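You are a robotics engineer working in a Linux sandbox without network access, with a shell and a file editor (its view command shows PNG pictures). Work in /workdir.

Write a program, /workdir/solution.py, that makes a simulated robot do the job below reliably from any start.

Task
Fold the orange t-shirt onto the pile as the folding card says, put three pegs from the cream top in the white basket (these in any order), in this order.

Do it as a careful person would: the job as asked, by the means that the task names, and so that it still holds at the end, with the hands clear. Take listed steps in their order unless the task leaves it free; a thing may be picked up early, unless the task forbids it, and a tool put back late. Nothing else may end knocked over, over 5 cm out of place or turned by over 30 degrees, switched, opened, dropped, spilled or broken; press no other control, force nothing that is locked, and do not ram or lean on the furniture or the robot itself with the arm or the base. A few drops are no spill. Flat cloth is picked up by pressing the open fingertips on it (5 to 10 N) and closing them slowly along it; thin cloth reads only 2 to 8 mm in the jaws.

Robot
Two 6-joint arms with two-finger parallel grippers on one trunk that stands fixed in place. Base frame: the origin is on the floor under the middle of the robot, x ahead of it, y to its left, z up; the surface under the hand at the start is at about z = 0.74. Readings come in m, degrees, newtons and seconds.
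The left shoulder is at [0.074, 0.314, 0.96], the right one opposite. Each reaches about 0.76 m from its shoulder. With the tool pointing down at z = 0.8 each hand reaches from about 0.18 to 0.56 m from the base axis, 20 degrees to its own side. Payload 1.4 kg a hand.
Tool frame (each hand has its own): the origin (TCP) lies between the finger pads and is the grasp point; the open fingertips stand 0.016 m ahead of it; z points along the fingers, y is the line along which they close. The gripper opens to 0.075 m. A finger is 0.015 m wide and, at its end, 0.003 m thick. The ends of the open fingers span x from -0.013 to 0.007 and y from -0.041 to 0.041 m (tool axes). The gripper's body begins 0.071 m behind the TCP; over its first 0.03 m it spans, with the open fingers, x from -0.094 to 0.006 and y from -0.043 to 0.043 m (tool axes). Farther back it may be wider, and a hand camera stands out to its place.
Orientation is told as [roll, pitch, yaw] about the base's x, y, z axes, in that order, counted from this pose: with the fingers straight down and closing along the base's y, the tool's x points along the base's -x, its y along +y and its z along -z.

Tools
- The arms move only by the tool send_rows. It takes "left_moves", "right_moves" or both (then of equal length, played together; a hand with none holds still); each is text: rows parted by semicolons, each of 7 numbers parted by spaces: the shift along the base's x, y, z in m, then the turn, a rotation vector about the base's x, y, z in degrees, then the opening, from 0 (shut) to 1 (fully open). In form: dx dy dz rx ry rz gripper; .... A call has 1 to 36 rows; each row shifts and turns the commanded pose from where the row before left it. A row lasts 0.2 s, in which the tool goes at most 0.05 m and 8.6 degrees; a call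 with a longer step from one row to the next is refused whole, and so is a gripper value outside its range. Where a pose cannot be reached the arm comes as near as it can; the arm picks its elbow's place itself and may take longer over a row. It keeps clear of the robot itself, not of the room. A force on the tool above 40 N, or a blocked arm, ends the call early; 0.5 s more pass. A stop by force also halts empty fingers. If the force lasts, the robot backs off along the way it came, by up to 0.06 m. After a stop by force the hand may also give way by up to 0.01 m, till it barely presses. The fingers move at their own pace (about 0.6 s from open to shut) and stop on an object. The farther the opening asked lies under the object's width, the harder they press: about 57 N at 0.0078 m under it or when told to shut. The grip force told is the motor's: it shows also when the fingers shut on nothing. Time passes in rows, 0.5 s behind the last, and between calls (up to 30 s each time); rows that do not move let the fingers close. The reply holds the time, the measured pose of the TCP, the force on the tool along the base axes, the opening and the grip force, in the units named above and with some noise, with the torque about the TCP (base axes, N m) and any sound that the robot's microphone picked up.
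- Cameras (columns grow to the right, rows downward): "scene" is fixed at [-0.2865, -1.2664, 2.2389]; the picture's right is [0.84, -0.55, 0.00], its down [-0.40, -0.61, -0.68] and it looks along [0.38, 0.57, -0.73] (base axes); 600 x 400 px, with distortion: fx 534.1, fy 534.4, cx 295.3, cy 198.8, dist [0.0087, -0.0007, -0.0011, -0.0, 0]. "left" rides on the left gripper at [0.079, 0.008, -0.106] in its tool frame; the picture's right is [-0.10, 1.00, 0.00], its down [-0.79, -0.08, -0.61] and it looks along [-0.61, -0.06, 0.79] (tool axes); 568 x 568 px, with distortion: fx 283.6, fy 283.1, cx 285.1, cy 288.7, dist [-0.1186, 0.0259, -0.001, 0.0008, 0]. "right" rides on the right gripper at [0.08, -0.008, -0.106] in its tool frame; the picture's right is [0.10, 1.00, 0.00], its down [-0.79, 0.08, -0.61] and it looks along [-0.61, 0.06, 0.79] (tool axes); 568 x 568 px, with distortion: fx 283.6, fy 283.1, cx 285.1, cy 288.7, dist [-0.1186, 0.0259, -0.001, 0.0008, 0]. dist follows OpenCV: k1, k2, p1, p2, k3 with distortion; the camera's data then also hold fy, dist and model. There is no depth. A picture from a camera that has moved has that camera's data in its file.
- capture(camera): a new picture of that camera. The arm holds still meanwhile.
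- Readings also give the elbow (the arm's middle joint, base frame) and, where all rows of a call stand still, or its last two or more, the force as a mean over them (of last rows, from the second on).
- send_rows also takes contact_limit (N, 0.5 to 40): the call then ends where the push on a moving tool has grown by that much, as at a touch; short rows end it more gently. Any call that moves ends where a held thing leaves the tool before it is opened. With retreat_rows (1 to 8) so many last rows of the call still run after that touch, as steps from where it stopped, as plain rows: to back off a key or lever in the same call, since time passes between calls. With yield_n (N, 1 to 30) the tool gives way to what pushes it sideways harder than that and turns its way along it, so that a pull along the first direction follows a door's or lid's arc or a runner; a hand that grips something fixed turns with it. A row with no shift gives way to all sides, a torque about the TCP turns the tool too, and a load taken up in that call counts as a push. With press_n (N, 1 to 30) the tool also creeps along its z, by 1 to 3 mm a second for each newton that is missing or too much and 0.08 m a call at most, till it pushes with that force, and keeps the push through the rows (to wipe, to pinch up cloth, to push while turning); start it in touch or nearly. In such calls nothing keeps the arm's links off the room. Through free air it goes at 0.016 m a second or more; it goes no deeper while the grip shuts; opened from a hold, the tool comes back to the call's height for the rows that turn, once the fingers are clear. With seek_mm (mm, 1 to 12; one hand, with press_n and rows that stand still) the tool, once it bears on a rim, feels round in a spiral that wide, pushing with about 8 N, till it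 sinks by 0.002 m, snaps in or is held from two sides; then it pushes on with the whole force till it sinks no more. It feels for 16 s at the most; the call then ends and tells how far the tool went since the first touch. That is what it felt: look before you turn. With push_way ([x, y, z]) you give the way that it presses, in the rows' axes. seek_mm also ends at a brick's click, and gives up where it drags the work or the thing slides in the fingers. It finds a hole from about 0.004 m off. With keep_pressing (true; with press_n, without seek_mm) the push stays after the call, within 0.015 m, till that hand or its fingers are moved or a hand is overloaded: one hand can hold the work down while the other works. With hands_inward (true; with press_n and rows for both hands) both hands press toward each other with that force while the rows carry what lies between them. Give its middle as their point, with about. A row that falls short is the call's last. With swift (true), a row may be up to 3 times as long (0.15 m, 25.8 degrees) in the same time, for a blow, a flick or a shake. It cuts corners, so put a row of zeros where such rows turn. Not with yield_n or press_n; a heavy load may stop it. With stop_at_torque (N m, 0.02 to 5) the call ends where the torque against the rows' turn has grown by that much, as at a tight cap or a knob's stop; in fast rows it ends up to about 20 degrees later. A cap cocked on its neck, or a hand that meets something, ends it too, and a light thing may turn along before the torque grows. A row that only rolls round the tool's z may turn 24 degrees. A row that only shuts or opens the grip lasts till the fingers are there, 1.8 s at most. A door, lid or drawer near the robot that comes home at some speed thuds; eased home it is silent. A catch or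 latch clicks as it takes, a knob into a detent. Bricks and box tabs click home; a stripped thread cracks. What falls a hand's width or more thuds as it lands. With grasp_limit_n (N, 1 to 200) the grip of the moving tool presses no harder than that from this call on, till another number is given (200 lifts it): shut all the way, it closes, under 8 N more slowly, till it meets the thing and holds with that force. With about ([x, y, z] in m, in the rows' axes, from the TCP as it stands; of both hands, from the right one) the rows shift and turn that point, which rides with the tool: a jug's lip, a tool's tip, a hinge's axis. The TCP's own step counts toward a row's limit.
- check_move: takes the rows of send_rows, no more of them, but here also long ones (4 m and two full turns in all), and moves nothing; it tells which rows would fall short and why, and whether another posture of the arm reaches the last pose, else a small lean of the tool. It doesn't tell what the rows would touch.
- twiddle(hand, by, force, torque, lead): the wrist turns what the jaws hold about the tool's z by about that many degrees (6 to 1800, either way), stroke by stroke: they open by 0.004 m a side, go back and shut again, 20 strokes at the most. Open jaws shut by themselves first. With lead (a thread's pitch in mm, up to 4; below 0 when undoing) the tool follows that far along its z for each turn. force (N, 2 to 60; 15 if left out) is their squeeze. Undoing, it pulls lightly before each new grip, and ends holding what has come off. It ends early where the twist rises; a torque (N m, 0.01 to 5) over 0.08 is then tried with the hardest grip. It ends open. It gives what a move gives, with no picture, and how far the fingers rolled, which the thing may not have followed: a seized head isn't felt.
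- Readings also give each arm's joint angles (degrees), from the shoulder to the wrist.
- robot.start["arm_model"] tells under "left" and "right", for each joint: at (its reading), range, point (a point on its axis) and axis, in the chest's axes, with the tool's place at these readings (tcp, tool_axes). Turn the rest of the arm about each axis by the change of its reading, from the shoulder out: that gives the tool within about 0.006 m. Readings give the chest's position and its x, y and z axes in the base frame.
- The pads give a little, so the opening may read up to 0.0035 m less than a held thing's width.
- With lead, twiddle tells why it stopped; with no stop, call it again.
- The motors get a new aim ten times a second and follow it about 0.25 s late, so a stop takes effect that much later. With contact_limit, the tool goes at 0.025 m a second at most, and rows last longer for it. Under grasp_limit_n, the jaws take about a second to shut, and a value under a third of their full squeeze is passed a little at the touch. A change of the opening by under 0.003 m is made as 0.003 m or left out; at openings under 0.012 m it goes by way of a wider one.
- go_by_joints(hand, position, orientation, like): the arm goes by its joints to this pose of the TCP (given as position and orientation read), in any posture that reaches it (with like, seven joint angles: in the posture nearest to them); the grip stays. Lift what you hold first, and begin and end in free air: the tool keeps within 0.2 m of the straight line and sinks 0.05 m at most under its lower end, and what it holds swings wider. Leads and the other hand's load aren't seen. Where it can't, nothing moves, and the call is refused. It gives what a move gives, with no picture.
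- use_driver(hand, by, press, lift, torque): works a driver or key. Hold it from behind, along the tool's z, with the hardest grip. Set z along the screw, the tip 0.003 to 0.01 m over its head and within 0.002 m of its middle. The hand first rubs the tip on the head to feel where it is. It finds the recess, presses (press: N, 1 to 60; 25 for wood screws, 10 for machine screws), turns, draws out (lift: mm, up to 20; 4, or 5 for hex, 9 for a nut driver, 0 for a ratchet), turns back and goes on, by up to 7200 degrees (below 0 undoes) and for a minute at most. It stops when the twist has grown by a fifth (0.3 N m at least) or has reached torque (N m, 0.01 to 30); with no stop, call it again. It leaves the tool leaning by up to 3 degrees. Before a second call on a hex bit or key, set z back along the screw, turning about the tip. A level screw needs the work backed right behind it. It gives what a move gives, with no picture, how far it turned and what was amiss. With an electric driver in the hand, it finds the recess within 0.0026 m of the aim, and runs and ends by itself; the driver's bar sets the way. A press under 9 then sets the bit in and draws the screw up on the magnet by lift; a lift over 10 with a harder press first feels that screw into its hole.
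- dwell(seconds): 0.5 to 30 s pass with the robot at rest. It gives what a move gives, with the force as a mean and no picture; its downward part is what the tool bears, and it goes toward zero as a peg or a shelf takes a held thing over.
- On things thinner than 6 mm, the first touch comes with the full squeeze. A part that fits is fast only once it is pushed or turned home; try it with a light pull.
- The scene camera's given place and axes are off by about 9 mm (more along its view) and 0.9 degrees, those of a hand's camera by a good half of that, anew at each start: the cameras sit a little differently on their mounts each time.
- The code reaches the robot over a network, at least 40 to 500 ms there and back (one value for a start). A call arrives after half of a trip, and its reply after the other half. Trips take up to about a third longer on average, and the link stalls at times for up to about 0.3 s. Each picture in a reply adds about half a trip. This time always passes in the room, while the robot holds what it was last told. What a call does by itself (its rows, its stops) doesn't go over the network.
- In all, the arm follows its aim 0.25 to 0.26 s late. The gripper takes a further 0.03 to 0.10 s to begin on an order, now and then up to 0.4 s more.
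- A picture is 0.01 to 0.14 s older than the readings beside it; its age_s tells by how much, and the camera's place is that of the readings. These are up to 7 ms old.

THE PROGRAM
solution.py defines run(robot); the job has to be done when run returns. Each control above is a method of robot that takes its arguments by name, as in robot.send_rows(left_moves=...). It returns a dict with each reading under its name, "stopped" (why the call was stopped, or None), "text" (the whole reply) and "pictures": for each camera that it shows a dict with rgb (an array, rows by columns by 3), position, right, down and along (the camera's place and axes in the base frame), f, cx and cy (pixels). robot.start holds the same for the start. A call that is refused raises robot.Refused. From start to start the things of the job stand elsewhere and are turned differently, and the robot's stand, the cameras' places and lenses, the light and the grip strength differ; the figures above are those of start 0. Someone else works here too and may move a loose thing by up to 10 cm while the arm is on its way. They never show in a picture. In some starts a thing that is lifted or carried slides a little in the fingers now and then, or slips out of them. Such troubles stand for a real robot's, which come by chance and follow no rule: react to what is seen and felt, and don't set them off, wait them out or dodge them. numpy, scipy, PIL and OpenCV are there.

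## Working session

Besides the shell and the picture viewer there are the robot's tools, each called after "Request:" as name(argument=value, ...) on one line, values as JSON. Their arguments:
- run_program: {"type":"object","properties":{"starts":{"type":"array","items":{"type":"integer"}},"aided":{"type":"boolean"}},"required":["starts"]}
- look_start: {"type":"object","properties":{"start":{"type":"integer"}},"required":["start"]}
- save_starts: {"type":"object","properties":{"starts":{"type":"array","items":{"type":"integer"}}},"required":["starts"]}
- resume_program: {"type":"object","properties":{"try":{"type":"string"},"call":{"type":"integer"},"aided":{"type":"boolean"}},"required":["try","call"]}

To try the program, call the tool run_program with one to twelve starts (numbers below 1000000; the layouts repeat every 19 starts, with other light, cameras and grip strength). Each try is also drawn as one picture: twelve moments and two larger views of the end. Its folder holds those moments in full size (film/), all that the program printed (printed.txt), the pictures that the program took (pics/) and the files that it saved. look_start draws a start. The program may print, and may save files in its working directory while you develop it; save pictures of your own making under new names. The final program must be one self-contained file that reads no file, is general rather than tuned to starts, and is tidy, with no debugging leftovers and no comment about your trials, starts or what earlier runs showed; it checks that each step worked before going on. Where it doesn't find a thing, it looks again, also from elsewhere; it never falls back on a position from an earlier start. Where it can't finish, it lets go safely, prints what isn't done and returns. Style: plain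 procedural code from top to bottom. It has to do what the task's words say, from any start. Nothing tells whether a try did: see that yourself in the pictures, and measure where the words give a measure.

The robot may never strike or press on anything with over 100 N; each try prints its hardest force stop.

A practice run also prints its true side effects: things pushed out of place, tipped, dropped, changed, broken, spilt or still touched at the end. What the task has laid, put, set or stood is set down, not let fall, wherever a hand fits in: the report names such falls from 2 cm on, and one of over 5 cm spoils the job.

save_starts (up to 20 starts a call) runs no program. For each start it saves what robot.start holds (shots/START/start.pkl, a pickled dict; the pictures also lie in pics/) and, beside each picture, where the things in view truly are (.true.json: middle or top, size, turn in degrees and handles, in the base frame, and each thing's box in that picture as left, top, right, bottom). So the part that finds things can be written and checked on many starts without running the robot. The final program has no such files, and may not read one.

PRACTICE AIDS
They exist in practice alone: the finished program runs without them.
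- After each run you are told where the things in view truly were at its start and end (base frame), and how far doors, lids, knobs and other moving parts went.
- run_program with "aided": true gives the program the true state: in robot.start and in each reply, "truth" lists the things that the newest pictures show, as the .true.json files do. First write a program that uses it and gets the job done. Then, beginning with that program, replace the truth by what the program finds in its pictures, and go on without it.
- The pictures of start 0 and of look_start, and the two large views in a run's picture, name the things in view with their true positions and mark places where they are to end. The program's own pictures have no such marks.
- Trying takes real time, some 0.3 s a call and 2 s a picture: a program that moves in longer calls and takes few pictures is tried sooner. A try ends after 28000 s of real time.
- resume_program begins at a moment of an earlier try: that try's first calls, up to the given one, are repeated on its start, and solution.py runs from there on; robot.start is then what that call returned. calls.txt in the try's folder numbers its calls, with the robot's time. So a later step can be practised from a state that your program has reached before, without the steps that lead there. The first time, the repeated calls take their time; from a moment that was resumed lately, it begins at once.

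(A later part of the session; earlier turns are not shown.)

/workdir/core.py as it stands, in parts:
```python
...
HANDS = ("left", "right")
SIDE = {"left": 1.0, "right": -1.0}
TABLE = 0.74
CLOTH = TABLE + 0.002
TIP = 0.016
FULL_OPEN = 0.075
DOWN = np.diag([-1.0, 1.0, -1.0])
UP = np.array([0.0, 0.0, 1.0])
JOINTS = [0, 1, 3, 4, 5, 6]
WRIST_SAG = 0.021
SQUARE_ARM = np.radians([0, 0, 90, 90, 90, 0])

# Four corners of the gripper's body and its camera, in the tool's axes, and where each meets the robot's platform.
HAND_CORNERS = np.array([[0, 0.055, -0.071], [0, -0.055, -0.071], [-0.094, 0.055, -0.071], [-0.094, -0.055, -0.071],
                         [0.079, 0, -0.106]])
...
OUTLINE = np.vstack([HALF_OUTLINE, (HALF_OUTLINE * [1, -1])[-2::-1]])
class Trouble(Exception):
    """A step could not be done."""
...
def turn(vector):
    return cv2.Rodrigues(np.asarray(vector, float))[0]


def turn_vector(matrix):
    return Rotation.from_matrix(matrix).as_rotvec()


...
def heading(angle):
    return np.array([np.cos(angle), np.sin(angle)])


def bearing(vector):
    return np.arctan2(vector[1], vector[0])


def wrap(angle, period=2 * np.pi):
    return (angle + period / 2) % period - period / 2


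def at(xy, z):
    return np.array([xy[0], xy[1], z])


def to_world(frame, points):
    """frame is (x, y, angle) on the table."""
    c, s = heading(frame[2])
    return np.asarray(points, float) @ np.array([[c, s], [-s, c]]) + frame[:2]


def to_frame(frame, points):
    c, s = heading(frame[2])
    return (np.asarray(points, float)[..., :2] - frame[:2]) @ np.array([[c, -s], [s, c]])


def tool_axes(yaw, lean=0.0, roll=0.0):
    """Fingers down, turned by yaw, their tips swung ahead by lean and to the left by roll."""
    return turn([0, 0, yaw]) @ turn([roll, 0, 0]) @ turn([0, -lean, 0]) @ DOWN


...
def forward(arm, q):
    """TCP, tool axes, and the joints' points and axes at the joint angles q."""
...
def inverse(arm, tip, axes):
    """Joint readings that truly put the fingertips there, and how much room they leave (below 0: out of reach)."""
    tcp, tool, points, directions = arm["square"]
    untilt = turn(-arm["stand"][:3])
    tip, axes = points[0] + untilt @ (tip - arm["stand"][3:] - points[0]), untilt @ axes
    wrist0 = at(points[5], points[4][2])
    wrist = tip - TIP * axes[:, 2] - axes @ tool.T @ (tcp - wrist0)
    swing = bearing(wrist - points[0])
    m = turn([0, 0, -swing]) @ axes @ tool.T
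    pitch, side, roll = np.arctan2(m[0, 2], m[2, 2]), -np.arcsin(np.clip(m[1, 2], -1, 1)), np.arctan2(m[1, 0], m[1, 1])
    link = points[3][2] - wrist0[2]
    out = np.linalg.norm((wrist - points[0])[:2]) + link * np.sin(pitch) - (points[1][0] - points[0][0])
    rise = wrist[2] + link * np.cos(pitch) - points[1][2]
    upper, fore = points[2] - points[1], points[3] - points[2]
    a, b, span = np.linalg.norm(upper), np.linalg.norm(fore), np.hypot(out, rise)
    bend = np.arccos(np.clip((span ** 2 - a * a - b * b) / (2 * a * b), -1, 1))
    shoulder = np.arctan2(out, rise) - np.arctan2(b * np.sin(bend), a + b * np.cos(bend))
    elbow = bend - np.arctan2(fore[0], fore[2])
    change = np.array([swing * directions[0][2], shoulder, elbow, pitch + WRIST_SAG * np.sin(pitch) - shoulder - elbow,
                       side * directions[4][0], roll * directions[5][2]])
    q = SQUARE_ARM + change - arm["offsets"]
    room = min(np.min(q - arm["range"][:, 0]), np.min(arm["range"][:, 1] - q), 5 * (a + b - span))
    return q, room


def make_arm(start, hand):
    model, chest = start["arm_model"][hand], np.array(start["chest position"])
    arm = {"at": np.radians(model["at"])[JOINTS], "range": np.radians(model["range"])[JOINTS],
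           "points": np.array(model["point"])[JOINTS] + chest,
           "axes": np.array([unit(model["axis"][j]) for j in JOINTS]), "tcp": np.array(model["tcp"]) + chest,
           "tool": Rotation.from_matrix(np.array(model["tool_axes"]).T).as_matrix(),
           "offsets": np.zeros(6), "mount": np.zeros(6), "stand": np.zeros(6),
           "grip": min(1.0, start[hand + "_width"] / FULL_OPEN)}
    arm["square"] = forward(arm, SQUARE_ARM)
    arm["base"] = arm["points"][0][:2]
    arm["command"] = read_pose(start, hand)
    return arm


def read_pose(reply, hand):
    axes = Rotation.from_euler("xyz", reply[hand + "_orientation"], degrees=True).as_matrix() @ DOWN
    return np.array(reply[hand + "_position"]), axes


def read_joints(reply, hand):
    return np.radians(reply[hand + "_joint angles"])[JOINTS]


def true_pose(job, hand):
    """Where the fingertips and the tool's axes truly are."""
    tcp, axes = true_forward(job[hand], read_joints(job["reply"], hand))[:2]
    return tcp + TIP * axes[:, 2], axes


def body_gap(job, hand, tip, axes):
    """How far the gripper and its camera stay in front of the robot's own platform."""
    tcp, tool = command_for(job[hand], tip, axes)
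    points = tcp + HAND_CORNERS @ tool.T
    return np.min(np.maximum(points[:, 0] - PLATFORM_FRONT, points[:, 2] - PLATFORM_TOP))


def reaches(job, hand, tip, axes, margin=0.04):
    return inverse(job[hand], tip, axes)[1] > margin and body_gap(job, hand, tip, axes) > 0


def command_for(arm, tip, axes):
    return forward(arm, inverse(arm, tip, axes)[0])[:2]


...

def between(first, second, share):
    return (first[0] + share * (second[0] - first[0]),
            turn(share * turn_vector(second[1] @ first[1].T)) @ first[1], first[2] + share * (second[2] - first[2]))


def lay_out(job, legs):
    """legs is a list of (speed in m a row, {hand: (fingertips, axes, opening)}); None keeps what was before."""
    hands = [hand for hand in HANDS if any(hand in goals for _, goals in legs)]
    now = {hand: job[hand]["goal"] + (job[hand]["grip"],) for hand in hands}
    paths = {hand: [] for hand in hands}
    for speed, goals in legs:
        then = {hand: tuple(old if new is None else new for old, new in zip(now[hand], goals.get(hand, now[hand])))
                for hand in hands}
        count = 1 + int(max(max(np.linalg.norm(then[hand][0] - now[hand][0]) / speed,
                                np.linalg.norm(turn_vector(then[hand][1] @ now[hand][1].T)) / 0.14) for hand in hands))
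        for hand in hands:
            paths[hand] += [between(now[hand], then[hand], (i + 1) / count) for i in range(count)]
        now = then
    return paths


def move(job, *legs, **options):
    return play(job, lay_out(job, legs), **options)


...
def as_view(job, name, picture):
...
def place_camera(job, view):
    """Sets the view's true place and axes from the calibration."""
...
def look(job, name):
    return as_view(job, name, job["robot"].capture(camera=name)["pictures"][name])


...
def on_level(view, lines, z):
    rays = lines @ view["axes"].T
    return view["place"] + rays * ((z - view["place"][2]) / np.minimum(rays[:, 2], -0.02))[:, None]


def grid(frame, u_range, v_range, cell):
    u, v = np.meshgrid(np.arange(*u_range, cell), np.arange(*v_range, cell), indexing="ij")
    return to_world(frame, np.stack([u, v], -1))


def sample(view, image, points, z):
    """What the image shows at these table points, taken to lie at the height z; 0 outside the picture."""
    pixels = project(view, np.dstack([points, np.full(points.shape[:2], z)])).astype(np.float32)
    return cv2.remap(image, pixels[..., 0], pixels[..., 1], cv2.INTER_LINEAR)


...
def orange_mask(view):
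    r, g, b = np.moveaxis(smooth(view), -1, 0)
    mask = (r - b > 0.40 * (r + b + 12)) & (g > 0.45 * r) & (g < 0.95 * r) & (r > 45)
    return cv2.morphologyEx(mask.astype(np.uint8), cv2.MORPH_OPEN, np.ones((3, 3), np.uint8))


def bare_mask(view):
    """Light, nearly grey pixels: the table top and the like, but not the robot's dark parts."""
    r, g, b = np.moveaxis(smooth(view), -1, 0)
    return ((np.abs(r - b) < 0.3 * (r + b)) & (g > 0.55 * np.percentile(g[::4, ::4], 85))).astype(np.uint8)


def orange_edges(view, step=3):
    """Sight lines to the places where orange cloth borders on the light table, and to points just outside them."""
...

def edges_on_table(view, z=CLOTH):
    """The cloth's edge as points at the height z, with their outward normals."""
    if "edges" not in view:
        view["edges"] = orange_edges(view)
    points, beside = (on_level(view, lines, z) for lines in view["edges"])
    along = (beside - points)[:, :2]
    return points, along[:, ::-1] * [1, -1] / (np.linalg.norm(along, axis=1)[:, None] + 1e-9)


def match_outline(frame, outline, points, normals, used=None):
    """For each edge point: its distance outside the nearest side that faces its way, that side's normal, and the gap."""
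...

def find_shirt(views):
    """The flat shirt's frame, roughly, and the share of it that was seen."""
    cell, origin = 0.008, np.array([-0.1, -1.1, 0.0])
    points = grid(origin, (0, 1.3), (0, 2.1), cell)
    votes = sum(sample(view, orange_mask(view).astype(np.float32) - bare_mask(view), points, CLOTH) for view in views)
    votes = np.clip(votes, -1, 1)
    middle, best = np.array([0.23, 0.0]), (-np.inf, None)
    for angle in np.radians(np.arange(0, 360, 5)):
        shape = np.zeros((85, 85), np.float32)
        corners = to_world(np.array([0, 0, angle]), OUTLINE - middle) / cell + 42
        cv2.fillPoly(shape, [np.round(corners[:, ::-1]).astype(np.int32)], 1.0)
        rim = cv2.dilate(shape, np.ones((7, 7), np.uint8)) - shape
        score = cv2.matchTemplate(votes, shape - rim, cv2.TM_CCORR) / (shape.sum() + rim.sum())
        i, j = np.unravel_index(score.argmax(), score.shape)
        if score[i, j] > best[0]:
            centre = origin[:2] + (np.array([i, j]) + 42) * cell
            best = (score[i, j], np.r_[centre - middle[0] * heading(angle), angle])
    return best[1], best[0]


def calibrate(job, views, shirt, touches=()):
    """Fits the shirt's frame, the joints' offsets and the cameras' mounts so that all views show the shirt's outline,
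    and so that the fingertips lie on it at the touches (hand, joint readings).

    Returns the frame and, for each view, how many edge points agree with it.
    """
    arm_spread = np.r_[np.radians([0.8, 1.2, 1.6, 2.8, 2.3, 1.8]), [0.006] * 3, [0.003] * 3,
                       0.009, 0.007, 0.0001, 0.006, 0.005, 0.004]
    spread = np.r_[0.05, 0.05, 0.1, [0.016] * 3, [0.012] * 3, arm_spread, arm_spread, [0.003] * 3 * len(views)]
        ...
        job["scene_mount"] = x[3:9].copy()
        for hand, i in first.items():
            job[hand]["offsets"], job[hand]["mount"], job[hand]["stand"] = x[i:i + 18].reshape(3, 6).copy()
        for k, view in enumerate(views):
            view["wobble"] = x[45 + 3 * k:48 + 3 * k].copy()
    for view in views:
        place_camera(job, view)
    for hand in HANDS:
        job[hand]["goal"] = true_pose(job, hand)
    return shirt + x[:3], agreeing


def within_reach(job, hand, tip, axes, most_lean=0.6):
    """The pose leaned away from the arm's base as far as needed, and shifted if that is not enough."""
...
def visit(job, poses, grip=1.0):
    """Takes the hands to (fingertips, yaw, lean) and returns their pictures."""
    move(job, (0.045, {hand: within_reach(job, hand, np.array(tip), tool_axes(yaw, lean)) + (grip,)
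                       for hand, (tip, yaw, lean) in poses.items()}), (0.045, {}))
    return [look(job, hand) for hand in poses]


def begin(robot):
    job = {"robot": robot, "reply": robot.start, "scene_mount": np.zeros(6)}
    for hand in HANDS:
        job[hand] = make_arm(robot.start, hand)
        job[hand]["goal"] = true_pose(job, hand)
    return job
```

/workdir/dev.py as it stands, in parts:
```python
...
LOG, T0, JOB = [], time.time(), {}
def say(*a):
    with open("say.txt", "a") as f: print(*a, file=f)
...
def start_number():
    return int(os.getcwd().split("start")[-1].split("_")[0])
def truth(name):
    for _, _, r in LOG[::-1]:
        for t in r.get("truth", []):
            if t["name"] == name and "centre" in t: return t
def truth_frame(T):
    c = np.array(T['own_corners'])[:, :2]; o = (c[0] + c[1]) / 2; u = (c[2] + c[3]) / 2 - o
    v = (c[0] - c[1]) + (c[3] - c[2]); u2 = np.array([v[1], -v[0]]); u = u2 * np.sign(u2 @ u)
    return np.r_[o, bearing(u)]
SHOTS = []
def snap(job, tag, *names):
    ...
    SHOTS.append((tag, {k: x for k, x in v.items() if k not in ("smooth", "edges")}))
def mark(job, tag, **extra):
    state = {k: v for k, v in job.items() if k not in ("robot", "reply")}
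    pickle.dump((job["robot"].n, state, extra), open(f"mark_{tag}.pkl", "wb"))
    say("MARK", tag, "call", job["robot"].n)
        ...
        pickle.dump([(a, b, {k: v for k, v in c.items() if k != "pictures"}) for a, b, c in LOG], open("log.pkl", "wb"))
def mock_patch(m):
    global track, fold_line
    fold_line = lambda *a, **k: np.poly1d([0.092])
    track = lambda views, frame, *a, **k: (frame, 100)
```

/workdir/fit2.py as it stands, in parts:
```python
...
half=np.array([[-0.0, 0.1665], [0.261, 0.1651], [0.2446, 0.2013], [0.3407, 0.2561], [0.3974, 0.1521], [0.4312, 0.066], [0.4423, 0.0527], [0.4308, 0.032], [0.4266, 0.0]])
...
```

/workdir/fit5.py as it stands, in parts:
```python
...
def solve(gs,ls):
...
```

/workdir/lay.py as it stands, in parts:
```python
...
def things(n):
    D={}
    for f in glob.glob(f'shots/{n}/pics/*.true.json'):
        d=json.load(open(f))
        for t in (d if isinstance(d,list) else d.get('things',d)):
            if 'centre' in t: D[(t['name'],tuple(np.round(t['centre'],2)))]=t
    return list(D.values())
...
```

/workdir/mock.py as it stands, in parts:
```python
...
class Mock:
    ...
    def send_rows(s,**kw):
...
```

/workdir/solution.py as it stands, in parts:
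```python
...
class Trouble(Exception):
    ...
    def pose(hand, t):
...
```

View /workdir/v/a.png

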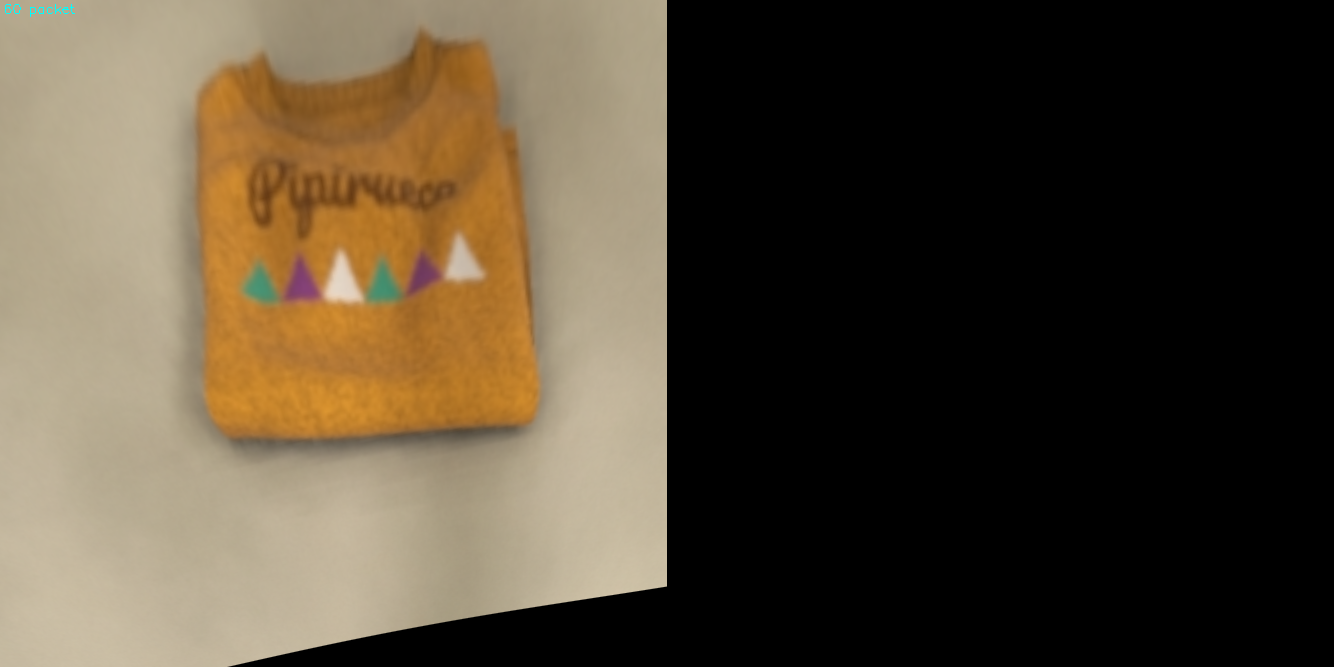

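```bash
cd /workdir && mkdir -p old && cp core.py cloth.py fold.py half.py xfer.py dev.py mock.py old/ && mv e[0-9]*.py fit?.py t[1-5].py tow.py old/ && python3 - <<'E'
s=open('core.py').read()
s=s.replace('''SQUARE_ARM = np.radians([0, 0, 90, 90, 90, 0])
''','''SQUARE_ARM = np.radians([0, 0, 90, 90, 90, 0])
STIFFNESS = np.array([80.0, 80.0, 80.0, 10.0, 10.0, 10.0])
FRICTION = np.radians([0.2, 0.85, 0.6, 0.7, 0.4, 0.8])
''')
s=s.replace("5 * (a + b - span))","2.8 * (a + b - span))")
s=s.replace('''    arm["command"] = read_pose(start, hand)
    return arm
''','''    take_reading(arm, start, hand)
    return arm


def take_reading(arm, reply, hand):
    """Makes the measured pose the commanded one."""
    arm.update(command=read_pose(reply, hand), aim=read_joints(reply, hand), drag=np.zeros(6), trim=np.zeros(3))
''')
s=s.replace('''    tcp, tool = command_for(job[hand], tip, axes)
    points''','''    tcp, tool = forward(job[hand], inverse(job[hand], tip, axes)[0])[:2]
    points''')
a=s.index('def command_for'); b=s.index('def between')
s=s[:a]+'''def command_for(arm, tip, axes, push=0.0):
    """The next pose to command so that the fingertips get there and press down with this force.

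    It allows for the joints' springiness and for the friction that holds each joint back.
    """
    q = inverse(arm, tip + arm["trim"], axes)[0]
    tcp, tool, pivots, directions = forward(arm, q)
    q = q - push * np.cross(directions, tcp + TIP * tool[:, 2] - pivots)[:, 2] / STIFFNESS
    arm["drag"], arm["aim"] = np.clip(arm["drag"] + 4 * (q - arm["aim"]), -FRICTION, FRICTION), q
    return forward(arm, q + arm["drag"])[:2]


def row_text(rows):
    return "; ".join(" ".join(f"{value:.5f}" for value in row) for row in rows)


def play(job, paths, **options):
    """Sends a row for each (fingertips, axes, opening[, push]) of each hand's path; tells whether all were run."""
    commands = {hand: [job[hand]["command"] + (job[hand]["grip"],)]
                + [command_for(job[hand], tip, axes, *push) + (grip,) for tip, axes, grip, *push in path]
                for hand, path in paths.items()}
    rows = {hand: [] for hand in paths}
    for i in range(len(next(iter(paths.values())))):
        steps = {hand: np.r_[c[i + 1][0] - c[i][0], np.degrees(turn_vector(c[i + 1][1] @ c[i][1].T))]
                 for hand, c in commands.items()}
        parts = int(max(max(np.linalg.norm(s[:3]) / 0.049, np.linalg.norm(s[3:]) / 8.5) for s in steps.values())) + 1
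        for hand, step in steps.items():
            grips = np.linspace(commands[hand][i][2], commands[hand][i + 1][2], parts + 1)[1:]
            rows[hand] += [np.r_[step / parts, np.clip(grip, 0, 1)] for grip in grips]
    whole = True
    for first in range(0, len(next(iter(rows.values()))), 36):
        reply = job["robot"].send_rows(**{hand + "_moves": row_text(rows[hand][first:first + 36]) for hand in rows},
                                       **options)
        job["reply"] = reply
        whole = not reply["stopped"] and "approached as far" not in reply["text"]
        if not whole:
            break
    for hand, path in paths.items():
        arm = job[hand]
        arm["command"], arm["grip"], arm["goal"] = commands[hand][-1][:2], path[-1][2], path[-1][:2]
        if not whole:
            take_reading(arm, reply, hand)
            arm["goal"] = true_pose(job, hand)
    return whole


def carry(job, paths):
    """As play, but goes on from where a passing stop has left the hands."""
    for _ in range(3):
        if play(job, paths):
            return True
        gaps = sum(np.linalg.norm([pose[0] - job[hand]["goal"][0] for pose in path], axis=1) for hand, path in paths.items())
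        paths = {hand: path[int(gaps.argmin()):] for hand, path in paths.items()}
    return False


def shortfall(job, hand):
    return job[hand]["goal"][0] - true_pose(job, hand)[0]


def trim(job, hands, weights=1.0):
    """Adds to the coming commands what the soft joints have fallen short of the goal."""
    for hand in hands:
        job[hand]["trim"] = job[hand]["trim"] + np.clip(shortfall(job, hand) * weights, -0.015, 0.015)


'''+s[b:]
s=s.replace('''def move(job, *legs, **options):
    return play(job, lay_out(job, legs), **options)
''','''def move(job, *legs):
    paths = lay_out(job, legs)
    for hand in paths:
        job[hand]["trim"] = np.zeros(3)
    return carry(job, paths)
''')
s=s.replace("/ 0.14) for hand in hands))","/ 0.125) for hand in hands))").replace("(0.045,","(FAST,")
s=s.replace("FULL_OPEN = 0.075\n","FULL_OPEN = 0.075\nFAST = 0.04\n")
s=s.replace('''def edges_on_table(view, z=CLOTH):
    """The cloth's edge as points at the height z, with their outward normals."""
    if "edges" not in view:
        view["edges"] = orange_edges(view)
    points, beside = (on_level(view, lines, z) for lines in view["edges"])
    along = (beside - points)[:, :2]
    return points, along[:, ::-1] * [1, -1] / (np.linalg.norm(along, axis=1)[:, None] + 1e-9)
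''','''def edges_on_table(view, low=CLOTH, high=CLOTH):
    """The cloth's edge as points with their outward normals: low where it faces the camera, else high."""
    if "edges" not in view:
        view["edges"] = orange_edges(view)
    points, beside = (on_level(view, lines, low) for lines in view["edges"])
    along = (beside - points)[:, :2]
    normals = along[:, ::-1] * [1, -1] / (np.linalg.norm(along, axis=1)[:, None] + 1e-9)
    facing = (normals * (view["place"] - points)[:, :2]).sum(1) > 0
    return on_level(view, view["edges"][0], np.where(facing, low, high)), normals
''')
a=s.index('def find_shirt'); b=s.index('def calibrate')
s=s[:a]+'''def rectangle(length, width):
    return np.array([[-1, 1], [1, 1], [1, -1], [-1, -1]]) * [length / 2, width / 2]


def find_orange(views, outline, angles, z, apart_from=None):
    """The frame in which this outline covers most orange and has most bare table around it, and how well it does."""
    cell, origin = 0.008, np.array([-0.1, -1.1, 0.0])
    points = grid(origin, (0, 1.3), (0, 2.1), cell)
    votes = sum(sample(view, orange_mask(view).astype(np.float32) - bare_mask(view), points, z) for view in views)
    votes = np.clip(votes, -1, 1)
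    if apart_from is not None:
        cv2.fillPoly(votes, [np.round((apart_from - origin[:2])[:, ::-1] / cell).astype(np.int32)], -1.0)
    middle, best = (outline.min(0) + outline.max(0)) / 2, (-np.inf, None)
    for angle in angles:
        shape = np.zeros((85, 85), np.float32)
        corners = to_world(np.array([0, 0, angle]), outline - middle) / cell + 42
        cv2.fillPoly(shape, [np.round(corners[:, ::-1]).astype(np.int32)], 1.0)
        rim = cv2.dilate(shape, np.ones((7, 7), np.uint8)) - shape
        score = cv2.matchTemplate(votes, shape - rim, cv2.TM_CCORR) / (shape.sum() + rim.sum())
        i, j = np.unravel_index(score.argmax(), score.shape)
        if score[i, j] > best[0]:
            centre = origin[:2] + (np.array([i, j]) + 42) * cell
            best = (score[i, j], np.r_[centre - middle[0] * heading(angle), angle])
    return best[1], best[0]


'''+s[b:]
s=s.replace('''        job[hand]["goal"] = true_pose(job, hand)
    return job
''','''        job[hand]["goal"] = true_pose(job, hand)
    job["opening views"] = [as_view(job, hand, robot.start["pictures"][hand]) for hand in HANDS]
    return job
''')
open('core.py','w').write(s)
E
cat > cloth.py <<'E'


# ---------------------------------------------------------------- handling cloth

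def level_pinch(job, hand, xy, yaw, end):
    """Tool axes that close along a level line across yaw, leaning about that line as little as the reach allows.

    The wrist has to keep this yaw as far as the place end. Returns the lean and the axes, or None.
    """
    out, out_at_end = bearing(xy - job[hand]["base"]), bearing(end - job[hand]["base"])
    ways = [way for way in sorted((yaw, yaw + np.pi), key=lambda angle: abs(wrap(angle - out)))
            if abs(wrap(way - out_at_end)) < 1.85]
    for lean in np.arange(0, 0.73, 0.04):
        for way in ways:
            axes = tool_axes(way, lean * np.sign(np.cos(way - out)))
            if reaches(job, hand, at(xy, CLOTH), axes, 0.07) and reaches(job, hand, at(xy, CLOTH + 0.04), axes):
                return lean, axes
    return None


def lift_off(job, hands, height=0.04, grip=None):
    move(job, (0.03, {hand: within_reach(job, hand, job[hand]["goal"][0] + height * UP, job[hand]["goal"][1]) + (grip,)
                      for hand in hands}))


def touch_down(job, places, force, floor=CLOTH, clearance=0.04):
    """Presses the fingertips down; places gives each hand (middle between the fingers, axes, opening in m)."""
    move(job, (FAST, {hand: within_reach(job, hand, at(xy, floor + clearance), axes) + (opening / FULL_OPEN,)
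                      for hand, (xy, axes, opening) in places.items()}),
         (0.018, {hand: (at(xy, floor + 0.012), axes, None) for hand, (xy, axes, _) in places.items()}))
    say("above", *miss(job, places))
    trim(job, places)
    play(job, {hand: [(at(xy, floor + z), axes, opening / FULL_OPEN, share * force)
                      for z, share in ((0.005, 0), (0, 0.15), (0, 0.55), (0, 1))]
               for hand, (xy, axes, opening) in places.items()})
    say("down", *miss(job, places))


def set_grips(job, grips):
    """Moves only the fingers, through these openings for each hand."""
    job["reply"] = job["robot"].send_rows(**{hand + "_moves": row_text([[0, 0, 0, 0, 0, 0, grip] for grip in steps])
                                             for hand, steps in grips.items()}, **VAR.get("options", {}))
    for hand, steps in grips.items():
        job[hand]["grip"] = steps[-1]


def squeeze(job, hands):
    """Shuts the pressing fingers slowly."""
    if VAR["close"] == "steps":
        set_grips(job, {hand: job[hand]["grip"] * np.array([0.75, 0.5, 0.28, 0]) for hand in hands})
    elif VAR["close"] == "limit":
        VAR["options"] = dict(grasp_limit_n=50)
        set_grips(job, {hand: [0.0] for hand in hands})
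    else:
        play(job, {hand: [job[hand]["goal"] + (grip, PINCH_FORCE + 0.2 * i)
                          for i, grip in enumerate(np.linspace(job[hand]["grip"], 0.17, 7)[1:], 1)] for hand in hands})
        set_grips(job, {hand: [0.0] for hand in hands})


def pinch(job, hands, grasp, least=0.0012, floor=CLOTH, clearance=0.04):
    """Pinches up cloth till each hand's jaws read at least so wide; grasp(hand, attempt) gives a place to press."""
    places, empty = {}, list(hands)
    for attempt in range(3):
        places.update({hand: grasp(hand, attempt) for hand in empty})
        touch_down(job, {hand: places[hand] for hand in empty}, PINCH_FORCE, floor, clearance)
        squeeze(job, empty)
        say("pinched", [job["reply"][hand + "_width"] for hand in empty], *miss(job, empty))
        empty = [hand for hand in empty if job["reply"][hand + "_width"] < least]
        if not empty:
            return places
        play(job, {hand: [job[hand]["goal"] + (share * places[hand][2] / FULL_OPEN, 2.0) for share in (0.4, 0.8, 1.2)]
                   for hand in empty})
        lift_off(job, empty, clearance)
    raise Trouble("the fingers do not get hold of the cloth")


def let_go(job, hands, onward, opening=0.3):
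    """Opens the fingers a little and strokes the cloth that they held out flat."""
    if min(job["reply"][hand + "_width"] for hand in hands) < 0.0007:
        raise Trouble("the cloth has slipped out of the fingers")
    here = {hand: job[hand]["goal"] for hand in hands}
    steps = ((0.001, 0.001), (0.003, 0.001), (0.005, 0.001), (0.015, 0.002), (0.028, 0.005), (0.04, 0.015), (0.04, 0.04))
    carry(job, {hand: [within_reach(job, hand, here[hand][0] + at(d * onward, z), here[hand][1], 0.4) + (opening,)
                       for d, z in steps] for hand in hands})


def frame_at(middle, angle, own_middle=MIDDLE):
    return np.r_[middle - own_middle[0] * heading(angle), angle]


def frames_between(first, last, own_middle=MIDDLE, lead=lambda share: share):
    """Frames that take the cloth's middle from one to the other while it turns evenly."""
    swing = wrap(last[2] - first[2])
    a, b = to_world(first, own_middle), to_world(last, own_middle)
    count = int(np.linalg.norm(b - a) / 0.02 + abs(swing) / 0.12) + 2
    return [frame_at(a + lead(share) * (b - a), first[2] + share * swing, own_middle) for share in np.linspace(0, 1, count)]


def slide(job, holds, frames, floor=CLOTH + 0.001, opening=0.008, clearance=0.04):
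    """Presses on the cloth and slides it through the frames; holds gives each hand its spot, first yaw and lean."""
    def place(hand, frame, spot):
        _, yaw, lean = holds[hand]
        axes = turn([-SIDE[hand] * lean, 0, 0]) @ tool_axes(yaw + frame[2] - frames[0][2])
        return within_reach(job, hand, at(to_world(frame, spot), floor), axes, 0.8)

    first = {hand: place(hand, frames[0], holds[hand][0]) for hand in holds}
    touch_down(job, {hand: (tip[:2], axes, opening) for hand, (tip, axes) in first.items()}, SLIDE_FORCE, floor, clearance)
    paths = {hand: [place(hand, frame, to_frame(frames[0], first[hand][0])) + (opening / FULL_OPEN, SLIDE_FORCE)
                    for frame in frames[1:]] for hand in holds}
    carry(job, paths)
    say("slid", *miss(job, holds))
    if max(np.linalg.norm(shortfall(job, hand)[:2]) for hand in holds) > 0.006:
        trim(job, holds, np.array([1, 1, 0]))
        play(job, {hand: path[-1:] for hand, path in paths.items()})
        say("slid", *miss(job, holds))
    for hand in holds:
        job[hand]["goal"] = true_pose(job, hand)
    lift_off(job, holds, clearance)


# ---------------------------------------------------------------- measuring cloth

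def track(views, frame, outline, sides=None, heights=(CLOTH, CLOTH)):
    """Fits the frame so that the views show these sides of the outline; also returns how many edge points agree."""
    seen = []
    for view in views:
        points, normals = edges_on_table(view, *heights)
        rays = points - view["place"]
        seen.append((points, normals, rays, (rays ** 2).sum(1) / -rays[:, 2] / view["f"]))
    prior = np.r_[0.04, 0.04, 0.15, [0.004] * 3 * len(views)] ** -2.0
    x = np.zeros(len(prior))
    for near in (0.04, 0.03, 0.02, 0.02, 0.012, 0.008, 0.005, 0.003, 0.002):
        normal, pull, agreeing = np.diag(prior), -x * prior, 0
        for k, (points, normals, rays, pixel) in enumerate(seen):
            error, facing, gap = match_outline(frame + x[:3], outline, points, normals, sides)
            lever = points[:, :2] - frame[:2] - x[:2]
            slope = np.zeros((len(points), len(x)))
            slope[:, :3] = -np.c_[facing, lever[:, 0] * facing[:, 1] - lever[:, 1] * facing[:, 0]]
            slope[:, 3 + 3 * k:6 + 3 * k] = np.cross(rays, np.c_[facing, -(facing * rays[:, :2]).sum(1) / rays[:, 2]])
            error = error + slope[:, 3:] @ x[3:]
            weight = 1 / (1 + (gap / (near + 2 * pixel)) ** 2) ** 2 / (4 * pixel + 1.5 * near) ** 2
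            normal += slope.T @ (slope * weight[:, None])
            pull -= slope.T @ (error * weight)
            agreeing += int((gap < near + 2 * pixel).sum())
        x += np.linalg.solve(normal, pull)
    return frame + x[:3], agreeing


def overview(job, xy):
    """Pictures of this place from both hands."""
    views = visit(job, {hand: ([max(xy[0] - 0.03, 0.26), xy[1] + SIDE[hand] * 0.13, 0.96], 0.0, 0.04) for hand in HANDS})
    keep(*views)
    return views


def look_at(job, hand, xy, yaw=None, height=0.34):
    """A picture that shows this place clear of the fingers, from about so high over the table."""
    yaw = bearing(xy - job[hand]["base"]) if yaw is None else yaw
    for lean in np.arange(0, 1.2, 0.04):
        high = height * min(1.0, 1.25 - 0.8 * lean)
        axes = tool_axes(yaw, lean)
        tip = at(xy - high * np.tan(min(lean + 0.22, 1.0)) * heading(yaw), TABLE + high) + axes @ [-0.08, 0, 0.106 + TIP]
        if reaches(job, hand, tip, axes, 0.08):
            break
    tip, axes = within_reach(job, hand, at(tip, max(tip[2], TABLE + 0.1)), axes)
    move(job, (FAST, {hand: (tip, axes, 1.0)}), (FAST, {}))
    view = look(job, hand)
    keep(view)
    return view


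def clip_outline(outline, side, limit):
    """The outline with what lies beyond v = side * limit folded away."""
    points = []
    for a, b in zip(outline, np.roll(outline, -1, 0)):
        da, db = side * a[1] - limit, side * b[1] - limit
        if da <= 0:
            points.append(a)
        if da * db < 0:
            points.append(a + (b - a) * da / (da - db))
    return np.array(points)


def sides_within(outline, side, limit):
    return np.minimum(side * outline[:, 1], side * np.roll(outline, -1, 0)[:, 1]) < limit - 1e-6


def fold_line(views, frame, side, length=0.42, heights=STRIP_HEIGHTS):
    """How far from the frame's middle line the folded edge on this side lies, as a function of u."""
    found = []
    for view in views:
        points, normals = edges_on_table(view, *heights)
        uv = to_frame(frame, points) * [1, side]
        found.append(uv[(side * normals @ heading(frame[2] + np.pi / 2) > 0.85) & (uv[:, 0] > 0.02)
                        & (uv[:, 0] < length - 0.02) & (np.abs(uv[:, 1] - HALF_WIDTH) < 0.045)])
    u, v = np.vstack(found).T
    if len(u) < 15:
        raise Trouble("a folded edge is not to be seen")
    line = np.array([0.0, np.median(v)])
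    for near in (0.03, 0.015, 0.008, 0.005):
        line = np.polyfit(u, v, 1, w=1 / (1 + ((v - np.polyval(line, u)) / near) ** 2))
    return np.poly1d(line)


def filled(outline):
    """Points all over a shape, no more than about 3 cm apart."""
    rim = np.vstack([np.linspace(a, b, int(np.linalg.norm(b - a) / 0.03) + 2)[:-1]
                     for a, b in zip(outline, np.roll(outline, -1, 0))])
    middle = rim.mean(0)
    return np.vstack([middle + share * (rim - middle) for share in (1.0, 0.8, 0.55, 0.3)])


def clearance(things, points):
    """The least distance from these points to the things, each a frame with its half length and half width."""
    gaps = [np.abs(to_frame(frame, points)) - half for frame, half in things]
    return min([np.min(np.linalg.norm(np.maximum(gap, 0), axis=1) + np.minimum(gap.max(1), 0)) for gap in gaps] + [1.0])


def crowding(job, things, points):
    """0 where these points lie on the table and well off the things, and growing quickly where they do not."""
    return 30 * (max(0.0, 0.02 - clearance(things, points)) + max(0.0, job["edge"] + 0.005 - points[:, 0].min()))


def strain(job, poses):
    """How far the hands have to lean and fall short for these poses."""
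    worst = 0.0
    for hand, (tip, axes) in poses.items():
        try:
            place, leaned = within_reach(job, hand, tip, axes, 0.7)
        except Trouble:
            return np.inf
        worst = max(worst, np.linalg.norm(turn_vector(leaned @ axes.T)) + 40 * np.linalg.norm(place - tip))
    return worst
E
cat > fold.py <<'E'


# ---------------------------------------------------------------- finding the shirt and the pile

def survey(job):
    """Finds the flat shirt and calibrates arms and cameras on it."""
    views = visit(job, {"left": ([0.30, 0.12, 1.02], -0.4, 0.25), "right": ([0.30, -0.27, 1.02], 0.3, 0.25)})
    shirt, seen = find_orange(views, OUTLINE, np.radians(np.arange(0, 360, 5)), CLOTH)
    shirt, agreeing = calibrate(job, views, shirt)
    x, y = to_world(shirt, [0.23, 0.0])
    for dx, dy, z, yaw, lean in ((-0.10, 0.36, 0.98, 1.2, 0.2), (0.0, 0.2, 0.87, 1.0, 0.2), (-0.13, 0.15, 0.86, 0.0, 0.0),
                                 (-0.12, 0.16, 0.93, -0.5, 0.0)):
        views += visit(job, {hand: ([x + dx, y + SIDE[hand] * dy, z], -SIDE[hand] * yaw, lean) for hand in HANDS})
        if len(views) == 4:
            views.append(look(job, "scene"))
    shirt, agreeing = calibrate(job, views, shirt)
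    spots = {hand: within_reach(job, hand, at([x - 0.08, y + SIDE[hand] * 0.12], CLOTH), tool_axes(0.0)) for hand in HANDS}
    touch_down(job, {hand: (tip[:2], axes, 0.0) for hand, (tip, axes) in spots.items()}, 8.0)
    for _ in range(3):
        light = [hand for hand in HANDS if job["reply"][hand + "_force"][2] < 6.5]
        if light:
            play(job, {hand: [(job[hand]["goal"][0] - 0.008 * UP, job[hand]["goal"][1], 0.0, 8.0)] for hand in light})
    shirt, agreeing = calibrate(job, views, shirt, [(hand, read_joints(job["reply"], hand)) for hand in HANDS])
    say("calibrated", seen, agreeing, [true_pose(job, hand)[0] for hand in HANDS])
    lift_off(job, HANDS, 0.12)
    return shirt, views


def look_around(job):
    """Pictures of the table to the left and to the right of the shirt."""
    y = to_world(job["first"], MIDDLE)[1]
    sides = {"left": min(y + 0.5, 0.42), "right": y - 0.42}
    views = []
    for x, z, inward in ((0.29, 1.0, 0.04), (0.44, 0.97, -0.04)):
        views += visit(job, {hand: ([x, sides[hand] - SIDE[hand] * inward, z], 0.0, 0.0) for hand in HANDS})
    keep(*views)
    return views


def measure_pile(job, pile):
    views = [look_at(job, "right", pile[:2], pile[2])]
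    fitted, agreeing = track(views, pile, PILE, heights=PILE_HEIGHTS)
    say("PILE", fitted, (fitted - pile) * 1000, agreeing, (fitted - true_pile(job)) * 1000)
    return fitted


# ---------------------------------------------------------------- folding the sides in

HEM_GRASP = {"spot": np.array([0.013, 0.1525]), "carried": np.array([0.013, 0.1205]), "inward": np.array([0.0, -1.0]),
             "slants": (0.0, 0.2, -0.2, 0.4, -0.4)}
SLEEVE_GRASP = {"spot": np.array([0.3335, 0.2385]), "carried": np.array([0.334, 0.186]),
                "inward": np.array([-0.7, -0.7]), "slants": (0.28, 0.0, 0.5, -0.26, 0.7, -0.52)}


def flap_parts(shirt):
    """Which hand takes the hem's corner and which the sleeve's tip."""
    return dict(zip(HANDS, (SLEEVE_GRASP, HEM_GRASP) if np.sin(shirt[2]) > 0 else (HEM_GRASP, SLEEVE_GRASP)))


def flap_grasp(job, shirt, side, hand, attempt):
    """The pinch nearest to the hem's corner or the sleeve's tip that the hand reaches; farther in at each attempt."""
    part, best = flap_parts(shirt)[hand], (np.inf, None)
    end = to_world(shirt, [part["carried"][0], side * (2 * HALF_WIDTH - part["carried"][1] - 0.04)])
    for inset in np.arange(0.012 * attempt, 0.06, 0.004):
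        xy = to_world(shirt, (part["spot"] + inset * part["inward"]) * [1, side])
        for slant in part["slants"]:
            cost = 40 * inset + 0.7 * abs(slant - part["slants"][0])
            found = level_pinch(job, hand, xy, shirt[2] - side * slant, end) if cost < best[0] else None
            if found and cost + found[0] < best[0]:
                best = (cost + found[0], (xy, found[1], PINCH))
                note = (hand, inset, slant, "lean", round(np.degrees(found[0])), "yaw", round(np.degrees(bearing(found[1][:, 1])) - 90))  # dev
    if best[1] is None:
        raise Trouble("a side of the shirt is out of reach")
    say("grasp", *note)
    return best[1]


def fold_flap(job, shirt, side):
    """Folds this side of the shirt, with its sleeve, over onto the back."""
    flip, parts = np.array([1, side]), flap_parts(shirt)
    places = pinch(job, HANDS, lambda hand, attempt: flap_grasp(job, shirt, side, hand, attempt))
    paths = {hand: [] for hand in HANDS}
    for hand, part in parts.items():
        start = to_frame(shirt, true_pose(job, hand)[0]) * flip
        held = to_frame(shirt, places[hand][0]) * flip + part["carried"] - part["spot"]
        axis, upright = HALF_WIDTH + 0.010, tool_axes(bearing(places[hand][1][:, 1]) - np.pi / 2)
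        for t in np.linspace(0.2, np.pi, 14):
            share = t / np.pi
            r = (start[1] - axis) * (1 - share) + (held[1] - HALF_WIDTH) * share
            uv = np.array([start[0] * (1 - share) + held[0] * share, axis + r * np.cos(t)])
            z = 0.007 + (0.7 * (1 - 0.28 * share) * r + 0.008) * np.sin(t) + 0.015 * (part is SLEEVE_GRASP) * share ** 3
            axes = between((0, places[hand][1], 0), (0, upright, 0), share)[1]
            paths[hand].append(within_reach(job, hand, at(to_world(shirt, uv * flip), CLOTH + z), axes, 0.8) + (0.0,))
    carry(job, paths)
    say("end", *miss(job, HANDS))
    onward = -side * heading(shirt[2] + np.pi / 2)
    let_go(job, HANDS, onward)
    return shirt - np.r_[0.008 * onward, 0]


def place_for_far_flap(job, shirt, side, shape):
    """A free place for the shirt, as near to the robot as can be, where both hands reach its far side."""
    home, square, best = to_world(shirt, MIDDLE), np.sign(np.sin(shirt[2])) * np.pi / 2, (np.inf, None)
    points = filled(shape)
    for swing in (0.0, 0.12, 0.24, 0.36):
        for y in home[1] + np.arange(-0.04, 0.201, 0.02):
            frame = frame_at([0.0, y], shirt[2] + wrap(square * (1 + swing / (np.pi / 2)) - shirt[2]))
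            frame[0] += max(job["edge"] + 0.005, 0.218) - to_world(frame, shape)[:, 0].min()
            far = max(np.linalg.norm(to_world(frame, part["spot"] * [1, -side]) - job[hand]["base"])
                      for hand, part in flap_parts(frame).items())
            cost = (8 * max(far - 0.55, 0.0) + 0.6 * abs(y - home[1]) + 0.5 * swing
                    + max(crowding(job, job["things"], to_world(between, points)) for between in ((frame + shirt) / 2, frame)))
            best = min(best, (cost, frame), key=lambda pair: pair[0])
    say("far flap place", best[0], to_world(best[1], MIDDLE) - home, np.degrees(best[1][2]))
    return best[1]


def measure_strip(views, shirt):
    """The frame of the shirt with both sides folded in: from the middle of its hem along its middle line."""
    shirt = track(views, shirt, STRIP, heights=STRIP_HEIGHTS)[0]
    left, right = fold_line(views, shirt, 1), fold_line(views, shirt, -1)
    say("WIDTH", (left + right)([0, 0.42]))
    middle = (left - right) / 2
    return np.r_[to_world(shirt, [0, middle(0)]), shirt[2] + np.arctan(middle(1) - middle(0))]


def fold_sides(job, shirt):
    """Folds the near side in, draws the shirt nearer and folds the far side in."""
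    side = np.sign(to_frame(shirt, np.zeros(2))[1])
    shirt = fold_flap(job, shirt, side)
    rest = clip_outline(OUTLINE, side, 0.04)
    flat_sides = sides_within(rest, side, 0.04)
    stage("near")
    views = overview(job, to_world(shirt, MIDDLE))
    shirt = track(views, shirt, rest, flat_sides)[0]
    near = fold_line(views, shirt, side)
    say("NEAR", near([0, 0.42]))
    mark(job, "near", shirt=shirt)
    goal = place_for_far_flap(job, shirt, side, clip_outline(OUTLINE, side, HALF_WIDTH))
    spots = {hand: 0.34 if part is SLEEVE_GRASP else 0.05 for hand, part in flap_parts(shirt).items()}
    slide(job, {hand: ([u, side * (near(u) - 0.03)], -SIDE[hand], 0.0) for hand, u in spots.items()}, frames_between(shirt, goal))
    stage("slid")
    shirt = track(overview(job, to_world(goal, MIDDLE)), goal, rest, flat_sides)[0]
    say("SLID", (shirt - goal) * 1000)
    mark(job, "slid", shirt=shirt)
    shirt = fold_flap(job, shirt, -side)
    stage("far")
    strip = measure_strip(overview(job, to_world(shirt, MIDDLE)), shirt)
    mark(job, "far", shirt=strip)
    return strip
E
cat > half.py <<'E'


# ---------------------------------------------------------------- folding along the length

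def from_other_end(strip):
    """The strip's frame counted from the shoulders instead of the hem, or back again."""
    return np.r_[to_world(strip, [SHOULDERS, 0]), wrap(strip[2] + np.pi)]


def side_by_side(frame, u, z, lean=0.45):
    """Both hands over the strip's edges, leaning away from each other."""
    return {hand: (at(to_world(frame, [u, SIDE[hand] * SHOULDER_GRIP[1]]), z), tool_axes(frame[2] - SIDE[hand] * np.pi / 2, lean))
            for hand in HANDS}


def folding_place(job, first):
    """A free place for the strip, shoulders toward the robot, where both hands reach well."""
    home, best = to_world(first, MIDDLE), (np.inf, None)
    points = filled(STRIP)
    for angle in np.arange(-0.15, 0.46, 0.15) * -np.sign(home[1]):
        for y in home[1] + np.arange(-0.04, 0.161, 0.04) * -np.sign(home[1]):
            frame = frame_at([0.0, y], angle)
            frame[0] += max(job["edge"] + 0.015 - to_world(frame, STRIP)[:, 0].min(),
                            0.25 - min(tip[0] for tip, _ in side_by_side(frame, SHOULDER_GRIP[0], CLOTH).values()))
            cost = (0.3 * abs(angle) + 0.6 * abs(y - home[1])
                    + max(crowding(job, job["things"], to_world(between, points)) for between in turning(first, frame)[3::3] + [frame]))
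            if cost < best[0]:
                cost += max(strain(job, side_by_side(frame, SHOULDER_GRIP[0], CLOTH)), strain(job, side_by_side(frame, 0.33, CLOTH + 0.03)))
                best = min(best, (cost, frame), key=lambda pair: pair[0])
    say("folding place", best[0], best[1], to_world(best[1], MIDDLE) - home)
    return best[1]


def turning(first, last):
    return frames_between(first, last, lead=lambda share: np.sin(share * np.pi / 2))


def steady_yaw(job, hand, spot, first, last):
    """The yaw to begin with so that the wrist has most room to turn with the cloth."""
    return np.mean([bearing(to_world(frame, spot) - job[hand]["base"]) for frame in (first, last)]) - wrap(last[2] - first[2]) / 2


def turn_strip(job, strip):
    """Slides the strip round till its shoulders are toward the robot; returns its frame, counted from them."""
    first = from_other_end(strip)
    goal = folding_place(job, first)
    near, far = ("right", "left") if np.sin(first[2]) > 0 else ("left", "right")
    holds = {hand: ([u, SIDE[hand] * 0.06], steady_yaw(job, hand, [u, SIDE[hand] * 0.06], first, goal), lean)
             for hand, u, lean in ((near, 0.11, 0.4), (far, 0.34, 0.0))}
    slide(job, holds, turning(first, goal), CLOTH + 0.002)
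    stage("turned")
    strip = from_other_end(measure_strip(overview(job, to_world(goal, [0.12, 0])), from_other_end(goal)))
    say("TURNED", (strip - goal) * 1000)
    return strip


def shoulder_grasp(job, strip, hand, attempt):
    for lean in np.arange(0.45, 0.78, 0.04):
        tip, axes = side_by_side(strip, SHOULDER_GRIP[0] + 0.01 * attempt, CLOTH, lean)[hand]
        if inverse(job[hand], tip, axes)[1] > 0.07:
            break
    return within_reach(job, hand, tip, axes)[0][:2], axes, PINCH


def half_fold(job, strip):
    """Lifts the shoulders, which draws the hem nearer, and lays them over the hem; returns the packet's frame."""
    pinch(job, HANDS, lambda hand, attempt: shoulder_grasp(job, strip, hand, attempt))
    first = np.mean([to_frame(strip, true_pose(job, hand)[0])[0] for hand in HANDS])
    landing = SHOULDERS - VAR["pull"] - 0.022
    way = [(first, z) for z in np.linspace(0.012, VAR["h"], 9)]
    for share in np.linspace(0, 1, 15)[1:]:
        way.append((first + share * (landing - first), 0.017 + (VAR["h"] - 0.017) * (1 - share ** VAR["power"])))
    paths = {hand: [within_reach(job, hand, *side_by_side(strip, u, CLOTH + z)[hand], 0.7) + (0.0,) for u, z in way]
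             for hand in HANDS}
    carry(job, {hand: path[:9] for hand, path in paths.items()})  # dev
    snap(job, "up", "left")
    paths = {hand: path[9:] for hand, path in paths.items()}  # dev
    carry(job, paths)
    say("half end", *miss(job, HANDS))
    let_go(job, HANDS, heading(strip[2]))
    return np.r_[to_world(strip, [landing - 0.168, 0]), strip[2]]
E
cat > xfer.py <<'E'


# ---------------------------------------------------------------- onto the pile

def measure_packet(job, packet):
    """The folded shirt's frame, from the middle of its fold toward its collar, and how far out its right edge lies."""
    views = overview(job, to_world(packet, PACKET_MIDDLE))
    fitted, agreeing = track(views, packet, PACKET, np.array([True, False, True, True]), PACKET_HEIGHTS)
    left, right = (fold_line(views, fitted, side, 0.2, PACKET_HEIGHTS) for side in (1, -1))
    say("PACKET", fitted, (fitted - packet) * 1000, agreeing, left([0, 0.2]), right([0, 0.2]))
    return fitted, right(PACKET_MIDDLE[0])


def trailing(packet, goal):
    """Frames through which the packet trails, right side first, from the one frame to the other."""
    axle = np.array([PACKET_MIDDLE[0], TRAIL])
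    a, b = to_world(packet, axle), to_world(goal, axle)
    span = np.linalg.norm(b - a)
    points = np.array([a, a + span / 3 * heading(packet[2] - np.pi / 2), b - span / 3 * heading(goal[2] - np.pi / 2), b])
    frames = []
    for share in np.linspace(0, 1, int(span / 0.02) + 2):
        p = points
        while len(p) > 2:
            p = (1 - share) * p[:-1] + share * p[1:]
        angle = bearing(p[1] - p[0]) + np.pi / 2
        frames.append(np.r_[(1 - share) * p[0] + share * p[1] - to_world(np.array([0, 0, angle]), axle), angle])
    return frames


def lining_up_place(job, packet, goal):
    """A place that both hands reach, from which a gentle curve leads onto the pile."""
    home, best = to_world(packet, PACKET_MIDDLE), (np.inf, None)
    points = filled(PACKET)
    for distance in np.arange(0.34, 0.66, 0.03):
        for bend in np.arange(-0.6, 0.61, 0.1):
            middle = to_world(goal, PACKET_MIDDLE) + distance * heading(goal[2] + np.pi / 2 + bend / 2)
            frame = frame_at(middle, goal[2] + bend, PACKET_MIDDLE)
            cost = 0.25 * abs(bend) / distance + 1.5 * np.linalg.norm(middle - home) + 0.5 * abs(wrap(frame[2] - packet[2]))
            if cost < best[0]:
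                cost += max(crowding(job, job["things"][1:], to_world(between, points)) for between in trailing(frame, goal)[:-8:3])
                cost += strain(job, side_by_side(frame, PACKET_MIDDLE[0], CLOTH))
                best = min(best, (cost, frame), key=lambda pair: pair[0])
    say("lining up", best[0], best[1], (best[1] - packet) * 1000, "bend", wrap(best[1][2] - goal[2]), "distance", np.linalg.norm(best[1][:2] - goal[:2]))
    return best[1]


def line_up(job, packet, goal):
    place = lining_up_place(job, packet, goal)
    slide(job, {hand: ([PACKET_MIDDLE[0], SIDE[hand] * 0.066], packet[2] - SIDE[hand] * np.pi / 2, 0.45) for hand in HANDS},
          frames_between(packet, place, PACKET_MIDDLE), CLOTH + 0.004, 0.06, 0.06)
    return place


def side_grasp(job, packet, right_edge, goal, attempt):
    """A pinch of all layers at the packet's right edge: rolled, so that the outer finger reaches the table."""
    opening = VAR["open"] + 0.006 * attempt
    spot = [PACKET_MIDDLE[0], -right_edge - 0.005 - 0.004 * attempt + opening / 2]
    found = level_pinch(job, "right", to_world(packet, spot), packet[2], to_world(goal, spot))
    if found is None:
        raise Trouble("the folded shirt is out of reach")
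    return to_world(packet, spot), turn((VAR["roll"] + 0.04 * attempt) * at(heading(packet[2]), 0)) @ found[1], opening


def tow(job, packet, right_edge, goal):
    """Takes the packet by the middle of its right side, draws it up onto the pile and lays that side down."""
    hand = "right"
    xy, axes, _ = pinch(job, [hand], lambda _, attempt: side_grasp(job, packet, right_edge, goal, attempt), VAR["least"], CLOTH + 0.002, 0.06)[hand]
    spot, yaw = to_frame(packet, xy), bearing(axes[:, 1]) - np.pi / 2 - packet[2]
    high = PILE_TOP + VAR["lift"]
    frames = trailing(packet, goal + np.r_[VAR["ending"][0][0] * heading(goal[2] - np.pi / 2), 0])
    way = [(frame, min(TABLE + 0.018 * i, high)) for i, frame in enumerate(frames[1:], 1)]
    onward = heading(goal[2] - np.pi / 2)
    ending = [(goal + np.r_[d * onward, 0], PILE_TOP + z) for d, z in VAR["ending"][1:]]
    for part in (way[:8], way[8:], ending):
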